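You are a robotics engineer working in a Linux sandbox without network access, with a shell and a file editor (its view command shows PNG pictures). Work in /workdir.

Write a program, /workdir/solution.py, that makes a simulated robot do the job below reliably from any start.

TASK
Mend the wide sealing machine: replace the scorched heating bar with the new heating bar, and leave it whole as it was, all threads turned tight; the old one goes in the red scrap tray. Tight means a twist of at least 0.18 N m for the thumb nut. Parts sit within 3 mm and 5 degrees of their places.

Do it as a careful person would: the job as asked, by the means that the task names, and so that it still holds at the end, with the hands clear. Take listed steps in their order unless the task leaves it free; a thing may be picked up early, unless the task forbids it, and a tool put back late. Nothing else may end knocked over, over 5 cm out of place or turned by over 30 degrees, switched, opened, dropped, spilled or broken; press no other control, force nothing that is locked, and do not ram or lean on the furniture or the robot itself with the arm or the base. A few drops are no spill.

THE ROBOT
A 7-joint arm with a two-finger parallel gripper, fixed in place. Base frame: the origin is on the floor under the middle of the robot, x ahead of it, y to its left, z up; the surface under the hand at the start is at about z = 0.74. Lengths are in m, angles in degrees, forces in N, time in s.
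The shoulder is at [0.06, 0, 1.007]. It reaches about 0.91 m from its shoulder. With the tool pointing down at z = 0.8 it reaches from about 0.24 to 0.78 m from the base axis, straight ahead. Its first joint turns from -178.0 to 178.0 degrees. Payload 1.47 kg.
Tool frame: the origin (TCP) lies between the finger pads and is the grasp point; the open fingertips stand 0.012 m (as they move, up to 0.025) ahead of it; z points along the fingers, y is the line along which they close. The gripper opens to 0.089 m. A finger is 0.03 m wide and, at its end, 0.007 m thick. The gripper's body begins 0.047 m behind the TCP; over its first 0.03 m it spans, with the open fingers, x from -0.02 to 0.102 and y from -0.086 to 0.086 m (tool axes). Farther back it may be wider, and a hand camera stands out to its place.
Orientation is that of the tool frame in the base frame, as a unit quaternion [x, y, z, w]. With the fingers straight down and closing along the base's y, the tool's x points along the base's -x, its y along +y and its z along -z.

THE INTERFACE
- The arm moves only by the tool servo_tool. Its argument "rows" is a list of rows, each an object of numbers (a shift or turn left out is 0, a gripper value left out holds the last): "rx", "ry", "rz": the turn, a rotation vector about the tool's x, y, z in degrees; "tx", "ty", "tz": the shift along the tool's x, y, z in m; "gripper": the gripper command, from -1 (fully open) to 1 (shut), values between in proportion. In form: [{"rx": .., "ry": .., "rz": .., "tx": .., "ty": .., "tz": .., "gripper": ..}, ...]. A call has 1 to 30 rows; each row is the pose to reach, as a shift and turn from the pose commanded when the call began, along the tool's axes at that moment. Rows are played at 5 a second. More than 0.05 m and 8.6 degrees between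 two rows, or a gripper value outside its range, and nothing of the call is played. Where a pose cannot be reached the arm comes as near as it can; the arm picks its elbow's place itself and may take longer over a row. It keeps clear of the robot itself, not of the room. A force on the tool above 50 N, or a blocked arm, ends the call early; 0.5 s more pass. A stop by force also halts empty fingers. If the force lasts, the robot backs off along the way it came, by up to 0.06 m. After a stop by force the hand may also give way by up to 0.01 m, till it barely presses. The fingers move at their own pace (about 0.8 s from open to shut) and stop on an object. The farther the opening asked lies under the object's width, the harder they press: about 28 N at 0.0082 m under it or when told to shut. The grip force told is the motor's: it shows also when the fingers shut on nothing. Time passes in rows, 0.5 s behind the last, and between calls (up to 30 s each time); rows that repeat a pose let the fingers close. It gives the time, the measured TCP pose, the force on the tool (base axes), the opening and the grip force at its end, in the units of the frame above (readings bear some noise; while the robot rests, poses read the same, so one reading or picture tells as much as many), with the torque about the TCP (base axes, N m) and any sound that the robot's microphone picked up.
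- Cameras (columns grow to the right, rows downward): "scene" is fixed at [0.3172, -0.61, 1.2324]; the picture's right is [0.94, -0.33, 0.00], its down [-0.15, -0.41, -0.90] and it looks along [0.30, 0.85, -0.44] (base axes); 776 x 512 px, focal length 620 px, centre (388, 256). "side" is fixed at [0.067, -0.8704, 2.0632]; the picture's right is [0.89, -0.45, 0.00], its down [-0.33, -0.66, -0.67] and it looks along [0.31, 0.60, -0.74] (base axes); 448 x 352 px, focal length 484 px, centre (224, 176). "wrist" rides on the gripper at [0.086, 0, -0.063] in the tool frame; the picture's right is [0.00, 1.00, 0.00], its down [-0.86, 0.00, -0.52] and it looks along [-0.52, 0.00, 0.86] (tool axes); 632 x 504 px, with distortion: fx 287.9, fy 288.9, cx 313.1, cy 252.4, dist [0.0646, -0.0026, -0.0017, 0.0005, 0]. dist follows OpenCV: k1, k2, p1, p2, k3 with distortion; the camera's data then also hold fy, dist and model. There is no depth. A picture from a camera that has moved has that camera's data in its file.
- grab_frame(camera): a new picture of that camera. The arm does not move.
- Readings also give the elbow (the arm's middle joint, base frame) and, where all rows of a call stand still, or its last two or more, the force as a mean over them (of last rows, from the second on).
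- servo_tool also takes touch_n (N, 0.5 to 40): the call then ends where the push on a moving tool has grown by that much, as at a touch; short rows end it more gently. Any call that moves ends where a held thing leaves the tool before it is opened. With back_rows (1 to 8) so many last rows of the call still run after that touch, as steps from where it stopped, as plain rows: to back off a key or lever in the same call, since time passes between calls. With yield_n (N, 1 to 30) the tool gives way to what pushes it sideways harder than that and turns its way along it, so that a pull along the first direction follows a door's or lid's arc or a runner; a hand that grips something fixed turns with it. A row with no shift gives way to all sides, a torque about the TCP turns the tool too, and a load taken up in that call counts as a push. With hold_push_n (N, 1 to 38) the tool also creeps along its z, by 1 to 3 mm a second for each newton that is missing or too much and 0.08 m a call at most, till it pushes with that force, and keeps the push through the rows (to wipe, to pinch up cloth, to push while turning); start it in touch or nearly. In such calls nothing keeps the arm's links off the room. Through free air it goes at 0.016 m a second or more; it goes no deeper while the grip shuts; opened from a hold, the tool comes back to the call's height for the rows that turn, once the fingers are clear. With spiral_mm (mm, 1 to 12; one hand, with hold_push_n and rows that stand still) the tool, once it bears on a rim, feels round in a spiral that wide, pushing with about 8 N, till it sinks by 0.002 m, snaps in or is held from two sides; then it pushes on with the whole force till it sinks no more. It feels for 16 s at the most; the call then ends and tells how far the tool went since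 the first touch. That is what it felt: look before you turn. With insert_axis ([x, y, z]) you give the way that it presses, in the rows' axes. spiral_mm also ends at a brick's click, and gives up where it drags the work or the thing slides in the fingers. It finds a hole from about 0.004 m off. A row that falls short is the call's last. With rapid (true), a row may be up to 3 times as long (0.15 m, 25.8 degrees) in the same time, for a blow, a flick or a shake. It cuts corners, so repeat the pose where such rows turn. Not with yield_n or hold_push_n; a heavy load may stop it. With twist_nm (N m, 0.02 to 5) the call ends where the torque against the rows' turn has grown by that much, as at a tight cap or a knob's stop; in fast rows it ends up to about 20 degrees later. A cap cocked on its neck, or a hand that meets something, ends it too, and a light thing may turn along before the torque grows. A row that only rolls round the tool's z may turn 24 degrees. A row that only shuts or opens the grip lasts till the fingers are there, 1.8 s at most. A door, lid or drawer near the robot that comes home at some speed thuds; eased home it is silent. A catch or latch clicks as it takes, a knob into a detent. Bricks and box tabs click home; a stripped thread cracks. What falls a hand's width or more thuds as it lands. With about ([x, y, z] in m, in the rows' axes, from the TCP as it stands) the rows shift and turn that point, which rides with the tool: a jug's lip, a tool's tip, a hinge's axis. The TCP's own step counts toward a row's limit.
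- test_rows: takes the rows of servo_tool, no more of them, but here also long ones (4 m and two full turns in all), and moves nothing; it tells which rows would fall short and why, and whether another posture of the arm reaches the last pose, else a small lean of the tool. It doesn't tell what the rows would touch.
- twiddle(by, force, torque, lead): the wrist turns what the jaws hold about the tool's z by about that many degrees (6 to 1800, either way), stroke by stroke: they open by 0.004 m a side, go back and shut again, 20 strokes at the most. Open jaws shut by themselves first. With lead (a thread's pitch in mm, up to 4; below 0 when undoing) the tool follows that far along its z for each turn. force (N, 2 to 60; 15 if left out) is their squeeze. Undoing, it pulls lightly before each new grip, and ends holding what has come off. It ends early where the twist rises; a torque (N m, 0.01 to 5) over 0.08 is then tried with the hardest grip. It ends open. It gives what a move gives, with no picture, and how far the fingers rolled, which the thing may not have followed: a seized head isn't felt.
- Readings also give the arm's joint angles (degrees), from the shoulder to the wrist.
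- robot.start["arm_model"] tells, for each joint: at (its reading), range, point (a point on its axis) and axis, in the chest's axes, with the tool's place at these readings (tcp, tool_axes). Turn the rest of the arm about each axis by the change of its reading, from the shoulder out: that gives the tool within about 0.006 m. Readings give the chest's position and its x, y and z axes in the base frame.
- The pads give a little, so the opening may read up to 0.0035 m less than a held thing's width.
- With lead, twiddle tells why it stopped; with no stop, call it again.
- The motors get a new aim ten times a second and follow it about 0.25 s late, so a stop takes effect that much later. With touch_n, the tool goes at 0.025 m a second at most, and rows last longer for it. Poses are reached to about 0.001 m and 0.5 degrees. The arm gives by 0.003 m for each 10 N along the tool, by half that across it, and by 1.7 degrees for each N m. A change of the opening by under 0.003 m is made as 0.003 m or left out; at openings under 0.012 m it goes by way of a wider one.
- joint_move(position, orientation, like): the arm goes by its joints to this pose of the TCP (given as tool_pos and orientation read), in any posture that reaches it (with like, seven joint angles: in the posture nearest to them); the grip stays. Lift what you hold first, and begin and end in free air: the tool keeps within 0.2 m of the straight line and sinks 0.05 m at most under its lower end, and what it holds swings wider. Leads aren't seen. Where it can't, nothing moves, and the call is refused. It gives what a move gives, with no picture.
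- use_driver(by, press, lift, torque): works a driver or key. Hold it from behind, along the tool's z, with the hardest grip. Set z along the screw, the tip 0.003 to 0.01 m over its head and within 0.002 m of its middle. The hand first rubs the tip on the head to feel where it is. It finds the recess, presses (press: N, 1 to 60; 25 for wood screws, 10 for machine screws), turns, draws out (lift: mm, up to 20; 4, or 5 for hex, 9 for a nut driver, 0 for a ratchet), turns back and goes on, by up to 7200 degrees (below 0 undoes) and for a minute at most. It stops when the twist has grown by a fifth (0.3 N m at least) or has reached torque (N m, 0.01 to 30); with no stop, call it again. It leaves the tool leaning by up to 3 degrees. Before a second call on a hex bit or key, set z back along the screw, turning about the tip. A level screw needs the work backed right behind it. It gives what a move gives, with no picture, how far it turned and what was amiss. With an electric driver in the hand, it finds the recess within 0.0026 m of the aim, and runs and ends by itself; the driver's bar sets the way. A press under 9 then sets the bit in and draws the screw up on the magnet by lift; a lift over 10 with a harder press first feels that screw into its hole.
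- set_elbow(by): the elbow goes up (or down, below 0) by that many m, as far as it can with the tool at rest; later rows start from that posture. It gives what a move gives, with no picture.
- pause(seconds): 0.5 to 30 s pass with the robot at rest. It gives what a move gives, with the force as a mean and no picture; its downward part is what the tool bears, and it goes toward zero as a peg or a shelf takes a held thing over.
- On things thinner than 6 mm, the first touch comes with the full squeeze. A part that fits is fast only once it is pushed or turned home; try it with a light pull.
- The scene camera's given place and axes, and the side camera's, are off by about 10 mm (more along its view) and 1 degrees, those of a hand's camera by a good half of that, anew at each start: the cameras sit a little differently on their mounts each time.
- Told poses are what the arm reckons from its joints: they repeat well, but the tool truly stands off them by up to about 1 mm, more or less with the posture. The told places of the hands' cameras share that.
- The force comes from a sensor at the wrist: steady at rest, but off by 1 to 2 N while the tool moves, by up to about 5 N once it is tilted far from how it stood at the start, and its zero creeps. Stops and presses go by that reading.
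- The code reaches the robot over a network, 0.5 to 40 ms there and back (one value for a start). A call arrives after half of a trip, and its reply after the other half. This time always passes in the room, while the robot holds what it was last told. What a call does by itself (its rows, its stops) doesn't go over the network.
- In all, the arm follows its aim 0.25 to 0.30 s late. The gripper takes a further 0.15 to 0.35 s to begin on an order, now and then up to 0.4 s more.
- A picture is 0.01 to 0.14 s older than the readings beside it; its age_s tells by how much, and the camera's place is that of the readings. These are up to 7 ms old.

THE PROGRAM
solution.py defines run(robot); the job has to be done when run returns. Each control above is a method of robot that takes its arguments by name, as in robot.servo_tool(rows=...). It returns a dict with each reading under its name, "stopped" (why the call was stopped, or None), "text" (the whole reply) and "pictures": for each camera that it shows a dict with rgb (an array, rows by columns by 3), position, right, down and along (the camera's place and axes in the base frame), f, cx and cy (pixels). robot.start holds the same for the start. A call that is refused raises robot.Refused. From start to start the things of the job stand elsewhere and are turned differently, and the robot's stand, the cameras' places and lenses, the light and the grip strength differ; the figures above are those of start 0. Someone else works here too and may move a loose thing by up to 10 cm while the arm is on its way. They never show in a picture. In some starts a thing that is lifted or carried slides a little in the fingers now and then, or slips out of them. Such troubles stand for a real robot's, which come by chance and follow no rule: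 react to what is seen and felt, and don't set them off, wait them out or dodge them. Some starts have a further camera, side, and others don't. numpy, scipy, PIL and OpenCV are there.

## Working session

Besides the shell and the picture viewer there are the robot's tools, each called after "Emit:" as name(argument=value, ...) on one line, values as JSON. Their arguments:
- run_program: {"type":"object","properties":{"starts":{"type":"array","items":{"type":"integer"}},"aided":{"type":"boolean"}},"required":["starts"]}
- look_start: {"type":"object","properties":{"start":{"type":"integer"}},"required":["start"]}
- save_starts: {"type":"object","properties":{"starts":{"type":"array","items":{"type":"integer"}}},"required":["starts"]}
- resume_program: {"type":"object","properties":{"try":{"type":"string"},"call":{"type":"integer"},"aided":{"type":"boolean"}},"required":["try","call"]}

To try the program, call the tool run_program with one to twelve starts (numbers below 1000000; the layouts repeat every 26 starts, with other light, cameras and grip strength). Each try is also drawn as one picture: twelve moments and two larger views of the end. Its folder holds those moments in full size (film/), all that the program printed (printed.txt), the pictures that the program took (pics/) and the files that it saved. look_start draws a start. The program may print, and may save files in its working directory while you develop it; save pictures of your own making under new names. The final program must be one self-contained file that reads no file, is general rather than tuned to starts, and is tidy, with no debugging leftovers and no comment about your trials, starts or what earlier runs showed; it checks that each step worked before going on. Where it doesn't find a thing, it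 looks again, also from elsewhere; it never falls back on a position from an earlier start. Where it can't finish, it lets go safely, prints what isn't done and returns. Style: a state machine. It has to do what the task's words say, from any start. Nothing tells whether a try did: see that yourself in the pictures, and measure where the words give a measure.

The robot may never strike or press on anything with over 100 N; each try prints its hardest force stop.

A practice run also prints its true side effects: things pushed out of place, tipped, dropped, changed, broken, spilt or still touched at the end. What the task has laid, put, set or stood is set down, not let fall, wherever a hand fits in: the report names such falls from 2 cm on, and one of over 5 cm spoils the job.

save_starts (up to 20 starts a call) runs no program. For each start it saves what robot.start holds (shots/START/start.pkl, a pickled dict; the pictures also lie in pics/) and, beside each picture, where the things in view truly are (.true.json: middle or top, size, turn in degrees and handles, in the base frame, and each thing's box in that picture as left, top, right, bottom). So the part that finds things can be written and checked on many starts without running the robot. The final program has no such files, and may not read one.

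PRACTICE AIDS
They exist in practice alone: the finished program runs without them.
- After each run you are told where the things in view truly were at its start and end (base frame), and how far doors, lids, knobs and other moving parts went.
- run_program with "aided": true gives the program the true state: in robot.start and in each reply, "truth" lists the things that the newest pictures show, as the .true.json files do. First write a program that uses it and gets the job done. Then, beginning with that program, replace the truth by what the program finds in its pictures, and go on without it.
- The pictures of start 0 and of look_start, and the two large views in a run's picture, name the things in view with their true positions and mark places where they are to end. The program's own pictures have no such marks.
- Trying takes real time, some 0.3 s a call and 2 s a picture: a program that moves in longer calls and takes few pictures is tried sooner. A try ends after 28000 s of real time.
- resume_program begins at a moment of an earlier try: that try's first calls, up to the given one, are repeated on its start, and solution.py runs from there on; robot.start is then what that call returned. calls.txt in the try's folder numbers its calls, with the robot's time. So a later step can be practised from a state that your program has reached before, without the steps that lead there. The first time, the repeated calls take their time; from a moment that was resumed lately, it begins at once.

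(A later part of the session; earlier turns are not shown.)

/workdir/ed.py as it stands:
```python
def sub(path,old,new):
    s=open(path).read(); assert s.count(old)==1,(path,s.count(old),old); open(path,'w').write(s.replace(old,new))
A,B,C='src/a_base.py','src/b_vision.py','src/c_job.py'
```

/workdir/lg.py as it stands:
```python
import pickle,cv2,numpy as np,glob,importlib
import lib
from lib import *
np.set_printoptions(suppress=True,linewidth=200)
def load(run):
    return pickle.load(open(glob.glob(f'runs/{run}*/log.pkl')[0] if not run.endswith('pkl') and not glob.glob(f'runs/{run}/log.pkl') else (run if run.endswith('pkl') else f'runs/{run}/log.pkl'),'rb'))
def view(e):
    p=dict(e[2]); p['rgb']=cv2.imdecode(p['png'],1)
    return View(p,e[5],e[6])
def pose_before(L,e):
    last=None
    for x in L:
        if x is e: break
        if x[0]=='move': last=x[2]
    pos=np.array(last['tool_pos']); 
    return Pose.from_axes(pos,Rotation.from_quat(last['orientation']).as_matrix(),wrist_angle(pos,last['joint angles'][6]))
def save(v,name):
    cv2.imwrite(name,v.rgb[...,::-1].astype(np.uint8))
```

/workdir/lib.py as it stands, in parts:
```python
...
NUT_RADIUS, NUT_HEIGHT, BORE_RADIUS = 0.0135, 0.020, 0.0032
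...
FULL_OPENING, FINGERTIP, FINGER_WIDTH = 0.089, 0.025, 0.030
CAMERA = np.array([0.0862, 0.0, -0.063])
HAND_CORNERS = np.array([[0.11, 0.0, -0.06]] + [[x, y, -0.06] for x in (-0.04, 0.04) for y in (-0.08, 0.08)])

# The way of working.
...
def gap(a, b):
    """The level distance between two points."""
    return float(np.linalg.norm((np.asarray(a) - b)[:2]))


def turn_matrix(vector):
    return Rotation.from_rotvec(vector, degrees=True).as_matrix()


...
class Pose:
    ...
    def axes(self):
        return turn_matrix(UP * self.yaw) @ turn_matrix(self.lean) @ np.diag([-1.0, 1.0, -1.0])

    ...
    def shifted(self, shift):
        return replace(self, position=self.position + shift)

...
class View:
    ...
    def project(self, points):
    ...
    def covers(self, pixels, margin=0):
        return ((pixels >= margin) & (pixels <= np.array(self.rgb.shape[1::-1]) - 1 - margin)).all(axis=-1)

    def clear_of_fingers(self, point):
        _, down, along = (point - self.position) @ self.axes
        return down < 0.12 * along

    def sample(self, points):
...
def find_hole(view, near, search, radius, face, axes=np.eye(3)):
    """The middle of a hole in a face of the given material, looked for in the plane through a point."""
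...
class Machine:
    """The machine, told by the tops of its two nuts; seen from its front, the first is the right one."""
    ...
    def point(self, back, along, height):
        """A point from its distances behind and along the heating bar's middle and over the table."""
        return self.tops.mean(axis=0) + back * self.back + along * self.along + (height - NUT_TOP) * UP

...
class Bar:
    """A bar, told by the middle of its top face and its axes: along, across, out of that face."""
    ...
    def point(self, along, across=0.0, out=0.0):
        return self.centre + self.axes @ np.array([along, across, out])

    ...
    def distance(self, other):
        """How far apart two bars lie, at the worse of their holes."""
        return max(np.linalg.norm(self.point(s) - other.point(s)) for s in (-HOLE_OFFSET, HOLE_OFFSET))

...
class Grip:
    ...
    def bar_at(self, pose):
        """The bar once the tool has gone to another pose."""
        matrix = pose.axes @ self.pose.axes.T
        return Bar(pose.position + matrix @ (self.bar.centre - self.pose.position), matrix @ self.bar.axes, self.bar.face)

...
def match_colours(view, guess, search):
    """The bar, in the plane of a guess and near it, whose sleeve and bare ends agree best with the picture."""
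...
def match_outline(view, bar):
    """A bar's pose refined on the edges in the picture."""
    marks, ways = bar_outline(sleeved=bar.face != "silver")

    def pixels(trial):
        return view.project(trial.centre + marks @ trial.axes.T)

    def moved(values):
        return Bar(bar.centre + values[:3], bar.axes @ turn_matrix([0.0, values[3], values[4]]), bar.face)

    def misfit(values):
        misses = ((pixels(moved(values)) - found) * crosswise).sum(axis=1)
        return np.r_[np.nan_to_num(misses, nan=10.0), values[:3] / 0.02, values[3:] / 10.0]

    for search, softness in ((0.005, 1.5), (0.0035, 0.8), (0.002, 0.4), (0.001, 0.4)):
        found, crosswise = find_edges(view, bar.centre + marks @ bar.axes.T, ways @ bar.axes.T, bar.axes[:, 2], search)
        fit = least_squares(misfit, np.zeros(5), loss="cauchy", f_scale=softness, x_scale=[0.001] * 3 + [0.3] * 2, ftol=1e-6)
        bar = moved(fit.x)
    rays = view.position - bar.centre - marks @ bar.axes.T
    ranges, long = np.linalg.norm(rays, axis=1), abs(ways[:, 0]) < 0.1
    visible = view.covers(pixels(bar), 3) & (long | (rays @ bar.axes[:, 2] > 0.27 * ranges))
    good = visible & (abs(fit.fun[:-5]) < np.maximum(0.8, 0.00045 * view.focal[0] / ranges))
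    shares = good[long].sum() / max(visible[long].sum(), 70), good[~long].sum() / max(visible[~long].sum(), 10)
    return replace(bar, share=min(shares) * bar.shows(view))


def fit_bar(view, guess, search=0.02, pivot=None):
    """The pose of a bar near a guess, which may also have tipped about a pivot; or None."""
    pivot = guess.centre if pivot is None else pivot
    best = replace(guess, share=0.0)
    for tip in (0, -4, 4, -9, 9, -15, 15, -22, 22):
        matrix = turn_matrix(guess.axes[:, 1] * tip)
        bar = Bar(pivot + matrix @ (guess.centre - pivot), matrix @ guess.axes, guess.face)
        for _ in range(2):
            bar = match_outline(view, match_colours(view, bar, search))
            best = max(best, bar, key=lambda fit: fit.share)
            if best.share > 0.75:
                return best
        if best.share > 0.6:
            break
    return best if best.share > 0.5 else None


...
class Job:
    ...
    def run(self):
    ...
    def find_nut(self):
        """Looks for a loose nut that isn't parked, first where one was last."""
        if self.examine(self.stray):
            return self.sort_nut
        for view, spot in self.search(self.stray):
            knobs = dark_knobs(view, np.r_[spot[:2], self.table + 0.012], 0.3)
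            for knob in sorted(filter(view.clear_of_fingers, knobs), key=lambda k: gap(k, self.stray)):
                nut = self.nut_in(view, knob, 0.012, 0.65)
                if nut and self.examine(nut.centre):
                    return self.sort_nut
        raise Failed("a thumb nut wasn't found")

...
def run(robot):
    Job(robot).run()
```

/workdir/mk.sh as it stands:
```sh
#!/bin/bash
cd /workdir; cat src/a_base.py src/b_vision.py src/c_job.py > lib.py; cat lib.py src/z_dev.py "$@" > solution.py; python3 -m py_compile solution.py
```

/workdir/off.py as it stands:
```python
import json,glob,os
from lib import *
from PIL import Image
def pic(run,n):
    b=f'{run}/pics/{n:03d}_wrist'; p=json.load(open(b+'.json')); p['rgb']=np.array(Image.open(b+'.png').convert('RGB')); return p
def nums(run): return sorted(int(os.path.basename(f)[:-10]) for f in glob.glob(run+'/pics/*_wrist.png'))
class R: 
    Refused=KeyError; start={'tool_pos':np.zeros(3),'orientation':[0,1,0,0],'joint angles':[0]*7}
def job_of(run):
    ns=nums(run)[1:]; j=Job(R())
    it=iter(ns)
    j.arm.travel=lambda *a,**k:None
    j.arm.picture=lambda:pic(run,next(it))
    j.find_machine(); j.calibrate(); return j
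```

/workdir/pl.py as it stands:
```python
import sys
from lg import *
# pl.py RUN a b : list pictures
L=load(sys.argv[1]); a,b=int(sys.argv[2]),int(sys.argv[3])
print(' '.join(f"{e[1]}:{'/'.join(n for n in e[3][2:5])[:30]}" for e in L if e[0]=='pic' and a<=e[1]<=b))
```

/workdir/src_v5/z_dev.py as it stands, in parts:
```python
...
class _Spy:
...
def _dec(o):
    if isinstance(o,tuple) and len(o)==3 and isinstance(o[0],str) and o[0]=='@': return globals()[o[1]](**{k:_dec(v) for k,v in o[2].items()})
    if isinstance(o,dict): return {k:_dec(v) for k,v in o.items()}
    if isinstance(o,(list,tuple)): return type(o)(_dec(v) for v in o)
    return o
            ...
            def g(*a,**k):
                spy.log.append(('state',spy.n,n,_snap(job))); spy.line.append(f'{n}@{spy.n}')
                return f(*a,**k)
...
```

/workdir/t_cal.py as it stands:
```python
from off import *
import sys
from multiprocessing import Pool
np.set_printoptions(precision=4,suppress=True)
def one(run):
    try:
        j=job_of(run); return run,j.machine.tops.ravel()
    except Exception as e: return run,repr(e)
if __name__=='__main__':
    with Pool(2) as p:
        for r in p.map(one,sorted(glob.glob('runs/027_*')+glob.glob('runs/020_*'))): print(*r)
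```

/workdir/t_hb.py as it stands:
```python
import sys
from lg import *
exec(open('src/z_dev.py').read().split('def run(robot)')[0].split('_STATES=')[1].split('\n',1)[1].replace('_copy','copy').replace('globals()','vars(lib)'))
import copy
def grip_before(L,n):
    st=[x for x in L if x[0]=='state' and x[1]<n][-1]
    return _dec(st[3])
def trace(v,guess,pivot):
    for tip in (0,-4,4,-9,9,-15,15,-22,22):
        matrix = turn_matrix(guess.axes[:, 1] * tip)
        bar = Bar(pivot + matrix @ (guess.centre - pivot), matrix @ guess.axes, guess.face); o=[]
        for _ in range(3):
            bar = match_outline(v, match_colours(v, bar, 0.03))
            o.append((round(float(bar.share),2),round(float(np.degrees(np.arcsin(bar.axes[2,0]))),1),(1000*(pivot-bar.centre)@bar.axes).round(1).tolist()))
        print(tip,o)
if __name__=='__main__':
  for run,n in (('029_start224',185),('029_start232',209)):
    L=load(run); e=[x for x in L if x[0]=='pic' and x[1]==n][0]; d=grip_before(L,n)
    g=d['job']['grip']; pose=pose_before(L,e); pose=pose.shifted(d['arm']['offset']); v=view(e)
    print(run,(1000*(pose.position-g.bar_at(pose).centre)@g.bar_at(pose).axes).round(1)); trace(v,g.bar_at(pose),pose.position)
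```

View /workdir/v/m.png

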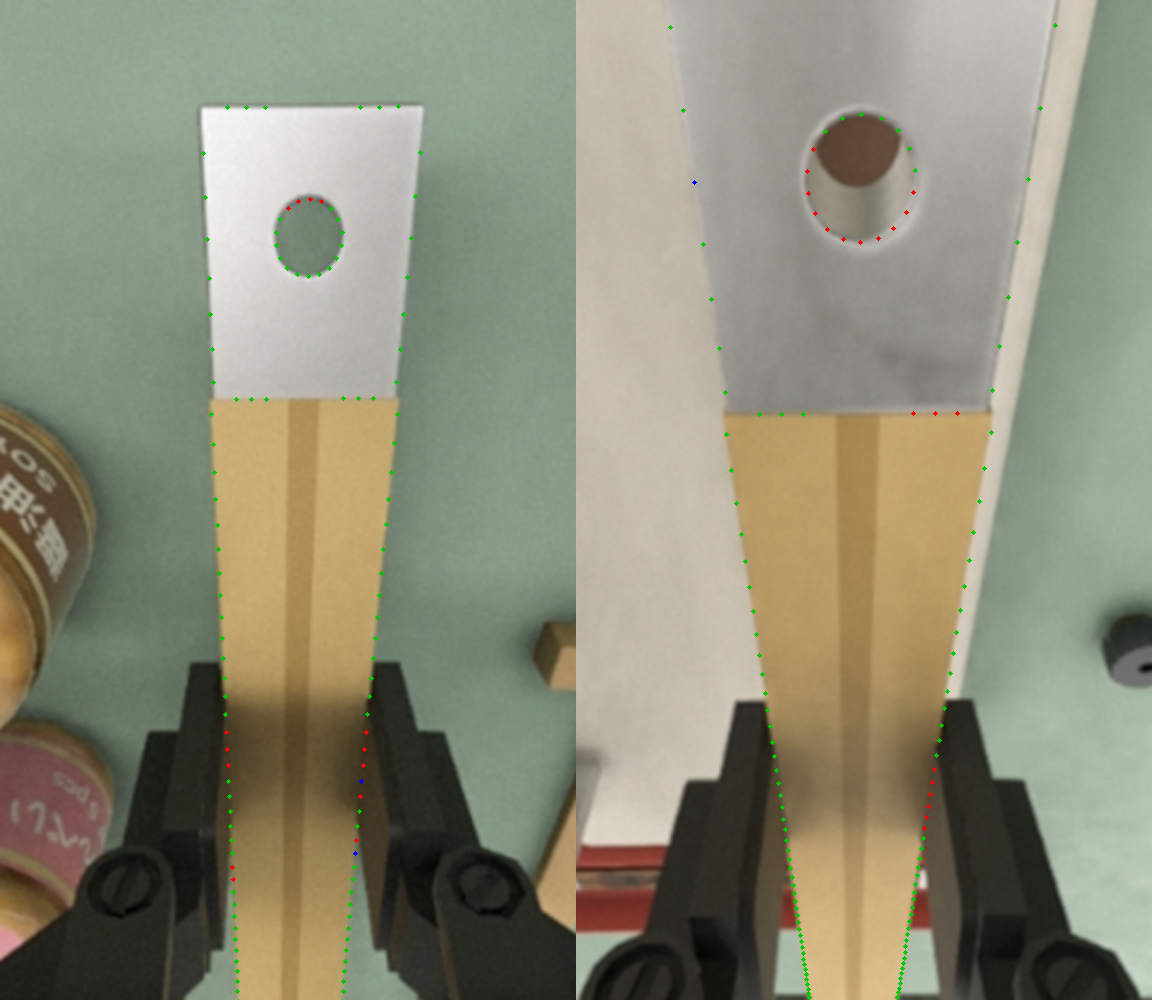

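```bash
cd /workdir; cat > t_hb3.py <<'E'
from t_hb import *
from multiprocessing import Pool
def one(run):
    L=load(run[5:]); out=[]
    for e in L:
        if e[0]=='pic' and ('held_bar' in e[3][:4] or e[3][2]=='scrap_old_bar'):
            d=grip_before(L,e[1]); g=d['job']['grip']
            if g is None: continue
            pose=pose_before(L,e).shifted(d['arm']['offset']); v=view(e); guess=g.bar_at(pose); res=[]
            for tip in (0,-22,22,-12,12)[:5 if len(out)%3==0 else 1]:
                matrix = turn_matrix(guess.axes[:, 1] * tip)
                bar = Bar(pose.position + matrix @ (guess.centre - pose.position), matrix @ guess.axes, guess.face)
                for _ in range(2):
                    bar = match_outline(v, match_colours(v, bar, 0.03)); res.append(bar)
            out.append((run[5:],e[1],guess.face,[(b.share,b.distance(res[1]),b.distance(guess)) for b in res]))
    return out
if __name__=='__main__':
    with Pool(2) as p: R=sum(p.map(one,sorted(sum((glob.glob(f'runs/{a}_*') for a in sys.argv[1:]),[]))),[])
    for face in ('gold','scorched'):
        X=[r for r in R if r[2]==face]
        print(face,len(X),'right',np.percentile([max(r[3][0][0],r[3][1][0]) for r in X],[0,1,2,5,10,25,50]).round(2))
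        W=[(round(float(s),2),round(1000*d),r[0],r[1],round(float(r[3][1][0]),2)) for r in X for s,d,_ in r[3] if d>0.004]
        print('  wrong',len(W),sorted(W)[::-1][:6])
        print('  low',sorted((round(float(max(r[3][0][0],r[3][1][0])),2),r[0],r[1],round(1000*r[3][1][2])) for r in X)[:6])
E
time python3 t_hb3.py 028 029; python3 - <<'E'
from ed import *
sub(B,'''    def clear_of_fingers(self, point):
        _, down, along = (point - self.position) @ self.axes
        return down < 0.12 * along
''','''    def clear_of(self, part, points):
        """Whether points show higher in the picture than the hand's fingers or its body."""
        local = (points - self.position) @ self.axes
        return local[..., 1] < {"fingers": 0.12, "body": 0.6}[part] * local[..., 2]
''')
sub(B,'''    ranges, long = np.linalg.norm(rays, axis=1), abs(ways[:, 0]) < 0.1
    visible = view.covers(pixels(bar), 3) & (long | (rays @ bar.axes[:, 2] > 0.27 * ranges))
    good = visible & (abs(fit.fun[:-5]) < np.maximum(0.8, 0.00045 * view.focal[0] / ranges))
''','''    ranges, long = np.linalg.norm(rays, axis=1), abs(ways[:, 0]) < 0.1
    visible = view.covers(pixels(bar), 3) & view.clear_of("body", view.position - rays) & (long | (rays @ bar.axes[:, 2] > 0.27 * ranges))
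    good = visible & (abs(fit.fun[:-5]) < np.maximum(0.8, np.where(long, 0.00045, 0.0007) * view.focal[0] / ranges))
''')
sub(C,'''            for knob in sorted(filter(view.clear_of_fingers, knobs), key=lambda k: gap(k, self.stray)):
''','''            for knob in sorted((k for k in knobs if view.clear_of("fingers", k)), key=lambda k: gap(k, self.stray)):
''')
E
./mk.sh; time python3 t_hb3.py 028 029
```

```text
gold 170 right [0.42 0.43 0.46 0.51 0.67 0.8  0.87]
  wrong 175 [(0.69, 5, '029_start226', 194, 0.92), (0.65, 5, '029_start232', 244, 0.87), (0.65, 5, '029_start232', 244, 0.87), (0.65, 5, '029_start232', 244, 0.87), (0.64, 5, '029_start232', 235, 0.89), (0.64, 5, '029_start232', 235, 0.89)]
  low [(0.42, '029_start232', 209, 1), (0.43, '029_start224', 185, 1), (0.43, '029_start224', 202, 1), (0.44, '028_start216', 200, 4), (0.5, '029_start224', 207, 1), (0.5, '029_start224', 210, 1)]
scorched 48 right [0.45 0.46 0.48 0.53 0.58 0.74 0.86]
  wrong 143 [(0.68, 5, '028_start217', 161, 0.93), (0.68, 5, '028_start217', 161, 0.93), (0.67, 5, '029_start229', 161, 0.88), (0.67, 5, '028_start218', 159, 0.91), (0.64, 5, '029_start229', 161, 0.88), (0.62, 24, '028_start215', 167, 0.77)]
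  low [(0.45, '029_start224', 165, 1), (0.48, '028_start221', 169, 1), (0.5, '029_start224', 160, 1), (0.57, '029_start228', 160, 2), (0.58, '029_start228', 165, 3), (0.58, '029_start231', 167, 1)]
gold 170 right [0.49 0.53 0.57 0.59 0.63 0.77 0.84]
  wrong 175 [(0.83, 5, '029_start226', 211, 0.94), (0.83, 5, '029_start226', 211, 0.94), (0.83, 4, '029_start226', 211, 0.94), (0.81, 7, '028_start203', 243, 0.81), (0.81, 7, '028_start203', 243, 0.81), (0.8, 5, '029_start226', 194, 0.87)]
  low [(0.49, '028_start219', 183, 1), (0.51, '028_start215', 191, 1), (0.54, '028_start219', 196, 1), (0.57, '029_start225', 186, 1), (0.57, '029_start225', 197, 1), (0.59, '028_start215', 199, 2)]
scorched 48 right [0.73 0.74 0.74 0.78 0.8  0.83 0.87]
  wrong 143 [(0.83, 5, '029_start229', 161, 0.85), (0.8, 5, '028_start218', 159, 0.9), (0.8, 5, '028_start217', 161, 0.92), (0.8, 5, '028_start217', 161, 0.92), (0.78, 5, '029_start229', 161, 0.85), (0.74, 6, '028_start203', 163, 0.92)]
  low [(0.73, '028_start214', 161, 2), (0.74, '029_start222', 157, 1), (0.77, '029_start227', 166, 1), (0.79, '028_start214', 166, 2), (0.79, '028_start218', 164, 0), (0.8, '029_start223', 169, 1)]
real	1m20.924s
user	2m25.111s
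sys	0m0.490s

real	1m9.146s
user	2m6.459s
sys	0m0.500s
```

```bash
cd /workdir; python3 - <<'E'
from ed import *
sub(B,'''    visible = view.covers(pixels(bar), 3) & view.clear_of("body", view.position - rays) & (long | (rays @ bar.axes[:, 2] > 0.27 * ranges))
    good = visible & (abs(fit.fun[:-5]) < np.maximum(0.8, np.where(long, 0.00045, 0.0007) * view.focal[0] / ranges))
''','''    visible = view.covers(pixels(bar), 3) & (long | (rays @ bar.axes[:, 2] > 0.27 * ranges))
    good = visible & (abs(fit.fun[:-5]) < np.maximum(0.8, 0.00045 * view.focal[0] / ranges))
    visible &= good | view.clear_of("body", view.position - rays)
''')
sub(B,'''def fit_bar(view, guess, search=0.02, pivot=None):
    """The pose of a bar near a guess, which may also have tipped about a pivot; or None."""
    pivot = guess.centre if pivot is None else pivot
    best = replace(guess, share=0.0)
''','''def fit_bar(view, guess, search=0.02, held_at=None):
    """The pose of a bar near a guess, or None. A held bar may have tipped; if it hasn't, a poorer fit will do."""
    pivot = guess.centre if held_at is None else held_at
    best = replace(guess, share=0.0)
''')
sub(B,'''    return best if best.share > 0.5 else None
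''','''    as_expected = held_at is not None and best.distance(guess) < 0.003
    return best if best.share > (0.35 if as_expected else 0.5) else None
''')
E
./mk.sh; time python3 t_hb3.py 028 029
```

```text
gold 170 right [0.42 0.67 0.71 0.74 0.8  0.85 0.89]
  wrong 175 [(0.86, 5, '029_start226', 211, 0.95), (0.86, 5, '029_start226', 211, 0.95), (0.86, 4, '029_start226', 211, 0.95), (0.84, 5, '029_start226', 194, 0.92), (0.82, 7, '028_start203', 243, 0.85), (0.82, 7, '028_start203', 243, 0.85)]
  low [(0.42, '029_start232', 209, 1), (0.62, '028_start216', 200, 4), (0.69, '028_start216', 202, 4), (0.7, '028_start105', 182, 1), (0.73, '028_start217', 185, 1), (0.73, '028_start217', 190, 1)]
scorched 48 right [0.58 0.6  0.63 0.66 0.74 0.83 0.88]
  wrong 143 [(0.86, 5, '029_start229', 161, 0.9), (0.84, 5, '028_start218', 159, 0.93), (0.84, 5, '028_start217', 161, 0.95), (0.84, 5, '028_start217', 161, 0.95), (0.82, 5, '029_start229', 161, 0.9), (0.78, 6, '028_start203', 163, 0.94)]
  low [(0.58, '029_start231', 167, 1), (0.63, '028_start213', 172, 1), (0.63, '029_start231', 172, 11), (0.7, '028_start215', 172, 1), (0.71, '028_start216', 167, 1), (0.75, '028_start216', 172, 0)]
real	1m5.907s
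user	1m58.351s
sys	0m0.351s
```

```bash
cd /workdir; cat > t_body.py <<'E'
from lg import *
D=[]
for run in sorted(glob.glob('runs/028_*')+glob.glob('runs/029_*')):
    L=load(run[5:]); ps=[e for e in L if e[0]=='pic']
    vs=[view(e) for e in ps[:14]]; v=view(ps[-1])
    col=np.array([w.rgb[:,296:336].mean(1) for w in vs]); g=np.median(np.abs(np.diff(col,axis=1)).sum(2),axis=0)
    g[:380]=0; r=int(np.argmax(g>0.6*g.max()))+1.0
    y=(r-v.centre[1])/v.focal[1]; 
    for _ in range(5): y=(r-v.centre[1])/v.focal[1]/(1+v.distortion[0]*y*y+v.distortion[1]*y**4)
    m=ps[-1][5]; ray=turn_matrix(m[3:])@[0,y,1]; D.append((m[1],m[2],ray[1]/ray[2])); print(run[5:],r,round(y,3),round(g.max()),(m[:3]*1000).round(1),m[3:].round(1))
D=np.array(D); A=np.c_[np.ones(len(D)),-D[:,2]]; b=D[:,0]-D[:,2]*D[:,1]
f=least_squares(lambda p:(p[0]-D[:,0])/(p[1]-D[:,1])-D[:,2],[0.03,0.04],loss='cauchy',f_scale=0.02); print(f.x,f.fun.round(2))
E
python3 t_body.py
```

```text
028_start105 424.0 0.581 12 [-1.8  3.   3.1] [ 0.2  0.2 -0.8]
028_start110 427.0 0.591 12 [ 1.6  1.7 11.2] [-0.2 -0.1 -0.3]
028_start203 485.0 0.776 57 [-1.3  4.1 -4.1] [-0.2 -0.1  0.3]
028_start213 381.0 0.44 8 [-0.3 -0.7 -4. ] [-0.6  0.6  0. ]
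028_start214 387.0 0.46 10 [ -2.2 -10.1  -2.6] [0.5 0.2 0.5]
028_start215 384.0 0.45 12 [-2.3 -6.4  2.6] [ 0.   0.  -0.8]
028_start216 408.0 0.529 8 [-1.6  2.5 -3.4] [-0.4  0.5 -0.1]
028_start217 416.0 0.555 12 [2.5 2.3 0.4] [0.2 0.3 0.2]
028_start218 427.0 0.591 12 [-3.5  1.3  2. ] [-0.3 -0.3  0.7]
028_start219 382.0 0.443 9 [ 1.4 -5.1  1.4] [-0.1  0.3 -0.4]
028_start220 414.0 0.549 8 [0.1 0.6 1.5] [ 0.1  0.7 -0.5]
028_start221 491.0 0.794 84 [ 0.7  8.8 -0.5] [-0.1  0.   0.3]
029_start222 383.0 0.446 9 [-8.3 -1.7  2.5] [0.3 0.4 0.1]
029_start223 382.0 0.443 6 [7.5 1.  3.1] [ 0.2  0.7 -0.4]
029_start224 445.0 0.649 73 [ -4.3   3.6 -13.7] [-0.9  0.1 -0. ]
029_start225 382.0 0.443 9 [2.3 4.9 9.1] [-0.1 -0.3  0. ]
029_start226 414.0 0.549 12 [ 3.7  0.3 -3.5] [ 0.1  0.1 -0.6]
029_start227 381.0 0.44 7 [ 3.2 -4.9  5. ] [-0.4  0.1  0.6]
029_start228 476.0 0.748 102 [ 1.8  2.4 -9.2] [0.1 0.7 0.1]
029_start229 415.0 0.552 10 [-3.9 -2.5 -6.3] [0.4 0.1 0. ]
029_start230 383.0 0.446 7 [-0.4 -2.2  5. ] [-0.1  0.1  0.6]
029_start231 419.0 0.565 14 [1.3 5.  6.4] [-0.5  0.6 -0.4]
029_start232 414.0 0.549 12 [-1.2  1.1  0.5] [-0.2  0.1  0.4]
029_start233 381.0 0.44 10 [-3.2 -0.7 15.5] [-0.3 -0.4 -0.2]
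[252.63180832 560.12817882] [-0.13 -0.15 -0.33 -0.    0.    0.   -0.09 -0.1  -0.15  0.01 -0.1  -0.35  0.01  0.01 -0.22  0.   -0.1   0.   -0.29 -0.09  0.   -0.13 -0.1   0.01]
```

```bash
cd /workdir; python3 - <<'E'
from ed import *
sub(B,'''    visible &= good | view.clear_of("body", view.position - rays)
''','')
sub(B,'''    def clear_of(self, part, points):
        """Whether points show higher in the picture than the hand's fingers or its body."""
        local = (points - self.position) @ self.axes
        return local[..., 1] < {"fingers": 0.12, "body": 0.6}[part] * local[..., 2]
''','''    def clear_of_fingers(self, point):
        _, down, along = (point - self.position) @ self.axes
        return down < 0.12 * along
''')
sub(C,'''            for knob in sorted((k for k in knobs if view.clear_of("fingers", k)), key=lambda k: gap(k, self.stray)):
''','''            for knob in sorted(filter(view.clear_of_fingers, knobs), key=lambda k: gap(k, self.stray)):
''')
sub(B,'''        return ((pixels >= margin) & (pixels <= np.array(self.rgb.shape[1::-1]) - 1 - margin)).all(axis=-1)
''','''        """Whether pixels lie in the picture, above the hand's body."""
        height, width = self.rgb.shape[:2]
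        corner = np.array([width, min(height, self.project(self.told_position + self.told_axes @ BODY_EDGE)[1])])
        return ((pixels >= margin) & (pixels <= corner - 1 - margin)).all(axis=-1)
''')
sub(A,'''CAMERA = np.array([0.0862, 0.0, -0.063])
''','''CAMERA = np.array([0.0862, 0.0, -0.063])
BODY_EDGE = np.array([0.0, 0.046, 0.050])    # where the gripper's body begins to hide the view, in the camera's axes
''')
E
./mk.sh; time python3 t_hb3.py 028 029; python3 t_cal.py | tail -3
```

```text
gold 170 right [0.42 0.72 0.73 0.75 0.8  0.85 0.88]
  wrong 152 [(0.69, 5, '029_start226', 194, 0.92), (0.65, 5, '029_start232', 244, 0.87), (0.65, 5, '029_start232', 244, 0.87), (0.65, 5, '029_start232', 244, 0.87), (0.64, 5, '029_start232', 235, 0.89), (0.64, 5, '029_start232', 235, 0.89)]
  low [(0.42, '029_start232', 209, 1), (0.7, '028_start105', 182, 1), (0.73, '028_start217', 185, 1), (0.73, '028_start217', 190, 1), (0.73, '029_start225', 186, 1), (0.73, '029_start225', 200, 2)]
scorched 48 right [0.58 0.6  0.63 0.66 0.74 0.81 0.88]
  wrong 140 [(0.68, 5, '028_start217', 161, 0.93), (0.68, 5, '028_start217', 161, 0.93), (0.67, 5, '029_start229', 161, 0.88), (0.67, 5, '028_start218', 159, 0.91), (0.64, 5, '029_start229', 161, 0.88), (0.62, 24, '028_start215', 167, 0.77)]
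  low [(0.58, '029_start231', 167, 1), (0.63, '028_start213', 172, 1), (0.63, '029_start231', 172, 11), (0.7, '028_start215', 172, 1), (0.71, '028_start216', 167, 1), (0.75, '028_start216', 172, 0)]
runs/027_start210 [ 0.5302 -0.0884  0.8267  0.5308  0.1476  0.8263]
runs/027_start211 [ 0.5292 -0.0882  0.8268  0.53    0.1477  0.8268]
runs/027_start212 [ 0.63   -0.1371  0.8271  0.6283  0.0988  0.827 ]
real	1m3.884s
user	1m56.630s
sys	0m0.473s
```

```bash
cd /workdir; cat > t_ev.py <<'E'
from t_hb import *
for run in sorted(sum((glob.glob(f'runs/{a}_*') for a in sys.argv[1:]),[])):
    L=load(run[5:]); S=[e for e in L if e[0]=='state']
    for a,b,c,d in zip(S,S[1:],S[2:],S[3:]):
        if a[2]=='take_nut' and b[2]=='recover':
            j=_dec(b[3])['job']; k=_dec(d[3])['job']; m=j['machine']
            print(run[5:],'gone',a[1],m.local(j['stray']).round(3),'->',d[2],k['nut'] and (m.local(k['nut'].centre).round(3),round(k['nut'].tilt)))
        if a[2]=='start_nut':
            j=_dec(a[3]); e=[x for x in L if x[0]=='pic' and x[1]>a[1]][0]
            if 'held_bore' not in e[3]: continue
            pose=pose_before(L,e).shifted(j['arm']['offset']); n=j['job']['nut_in_hand']
            bore=find_hole(view(e),pose.position+pose.axes@n,0.008,BORE_RADIUS,'nut')
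            dd=None if bore is None else (1000*(pose.axes.T@(bore-pose.position)-n)).round(1)
            if dd is None or np.linalg.norm(dd)>0.4: print(run[5:],'slid',e[1],dd,b[2])
E
python3 t_ev.py 028 029
```

```text
Traceback (most recent call last):
  File "/workdir/t_ev.py", line 9, in <module>
    j=_dec(a[3]); e=[x for x in L if x[0]=='pic' and x[1]>a[1]][0]
      ^^^^
NameError: name '_dec' is not defined
```

```bash
cd /workdir; sed -i 's/^from t_hb import \*/from t_hb import *\nfrom t_hb import _dec/' t_ev.py; python3 t_ev.py 028 029
```

```text
028_start110 slid 279 [-0.3 -0.4 -0. ] tighten_nut
028_start213 slid 292 [ 0.4 -0.3 -0. ] tighten_nut
028_start214 slid 298 [ 0.4 -0.2  0. ] tighten_nut
028_start215 slid 338 [ 0.4 -0.2  0. ] tighten_nut
028_start216 slid 279 [ 0.6 -0.   0. ] tighten_nut
028_start220 slid 274 [ 0.7 -0.1 -0. ] tighten_nut
028_start221 slid 218 [ 0.4 -0.1  0. ] tighten_nut
029_start223 slid 214 [-1.2  0.1 -0. ] park_nut
029_start223 slid 238 [0.7 0.2 0. ] tighten_nut
029_start224 gone 223 [-0.109 -0.071  0.02 ] -> move_nut (array([-0.106, -0.015,  0.01 ]), 0)
029_start225 slid 223 [-0.7  0.1 -0. ] tighten_nut
029_start226 gone 216 [-0.109 -0.071  0.02 ] -> move_nut (array([-0.113, -0.012,  0.01 ]), 0)
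029_start226 slid 261 [ 0.6 -0.1 -0. ] tighten_nut
029_start227 slid 271 [ 0.6  0.3 -0. ] tighten_nut
029_start228 slid 213 [-0.4 -0.1 -0. ] tighten_nut
029_start228 slid 271 [ 0.4  0.2 -0. ] tighten_nut
029_start229 gone 244 [-0.109 -0.071  0.02 ] -> move_nut (array([-0.12 , -0.071,  0.01 ]), 0)
029_start229 slid 280 [0.6 0.1 0. ] tighten_nut
029_start229 slid 341 [-0.8  0.4  0. ] park_nut
029_start229 slid 364 [-0.6  0.5  0. ] tighten_nut
029_start230 slid 223 [-0.5 -0.2 -0. ] tighten_nut
029_start230 slid 280 [ 0.5 -0.3  0. ] tighten_nut
029_start232 gone 302 [-0.108 -0.07   0.02 ] -> move_nut (array([-0.156, -0.094,  0.01 ]), 0)
029_start233 gone 278 [-0.109 -0.071  0.02 ] -> move_nut (array([-0.125, -0.072,  0.01 ]), 0)
029_start233 slid 314 [0.1 0.4 0. ] tighten_nut
029_start233 gone 364 [-0.11  -0.006  0.02 ] -> move_nut (array([-0.127, -0.006,  0.01 ]), 0)
029_start233 slid 400 [ 0.7 -0.1 -0. ] tighten_nut
```

```bash
cd /workdir; python3 pl.py 029_start224 215 232; python3 pl.py 029_start226 208 226; python3 pl.py 029_start233 190 290; python3 - <<'E'
from t_hb import *
from t_hb import _dec
for run,a,b in (('029_start224',200,232),('029_start226',190,226),('029_start233',150,290),('029_start229',150,250)):
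    L=load(run); o=[]
    for e in L:
        if e[0]=='pic' and a<=e[1]<=b:
            m=Machine(e[7]); v=view(e); p=m.point(-0.109,-0.071,0.02)
            if v.covers(v.project(p),15) and v.clear_of_fingers(p):
                h=find_hole(v,p,0.02,BORE_RADIUS,'nut'); o.append((e[1],None if h is None else (1000*m.local(h)[:2]).round().tolist()))
    print(run,o)
E
```

```text
216:held_bar/line_up/seat_new_bar 218:held_bar/seat_new_bar/g 223:lower_new_bar/g/run 227:take_nut/g/run 232:examine/find_nut/g
209:held_bar/line_up/seat_new_bar 211:held_bar/seat_new_bar/g 216:lower_new_bar/g/run 220:take_nut/g/run 225:examine/find_nut/g
199:look_over/search/locate_tray 201:look_over/search/locate_bar 207:held_bar/carry_bar/scrap_old_b 214:look_over/search/locate_tray 216:look_over/search/locate_bar 218:look_over/locate_bar/take_bar 227:look_over/search/locate_tray 229:look_over/search/locate_bar 232:checked/take_bar/g 234:checked/take_bar/g 238:held_bar/carry_bar/scrap_old_b 243:scrap_old_bar/g/run 251:look_over/search/locate_tray 253:look_over/search/locate_bar 257:checked/take_bar/g 259:checked/take_bar/g 263:held_bar/carry_bar/seat_new_ba 268:held_bar/seat_new_bar/g 271:held_bar/line_up/seat_new_bar 273:held_bar/seat_new_bar/g 278:lower_new_bar/g/run 282:take_nut/g/run 287:examine/find_nut/g
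029_start224 [(207, [-109.0, -70.0]), (210, [-109.0, -70.0]), (213, [-109.0, -70.0]), (216, [-109.0, -70.0]), (218, [-108.0, -70.0]), (223, [-109.0, -70.0]), (227, None), (232, None)]
029_start226 [(194, [-109.0, -72.0]), (197, [-109.0, -72.0]), (200, [-109.0, -72.0]), (203, [-109.0, -72.0]), (206, [-109.0, -72.0]), (209, [-109.0, -71.0]), (211, [-109.0, -72.0]), (216, [-109.0, -72.0]), (225, None)]
029_start233 [(153, [-109.0, -71.0]), (169, [-109.0, -71.0]), (183, [-109.0, -71.0]), (188, [-108.0, -71.0]), (201, [-109.0, -71.0]), (216, [-111.0, -71.0]), (218, [-111.0, -71.0]), (229, [-125.0, -71.0]), (268, [-125.0, -71.0]), (271, [-125.0, -71.0]), (273, [-125.0, -71.0]), (278, [-125.0, -71.0]), (287, [-125.0, -71.0])]
029_start229 [(155, [-109.0, -69.0]), (170, [-109.0, -69.0]), (172, [-109.0, -69.0]), (186, [-119.0, -69.0]), (210, [-121.0, -70.0]), (224, [-121.0, -71.0]), (227, [-121.0, -71.0]), (230, [-121.0, -71.0]), (233, [-121.0, -71.0]), (236, [-121.0, -71.0]), (238, [-121.0, -71.0]), (244, [-121.0, -71.0])]
```

```bash
cd /workdir; sed -i "s/^_SEED=1/_SEED=2/; s/^_BUDGET=.*/_BUDGET={'scrap_old_bar':1,'seat_new_bar':1,'park_nut':1,'start_nut':1}/" z_stress.py; ./mk.sh z_stress.py
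```

```text
(no output)
```

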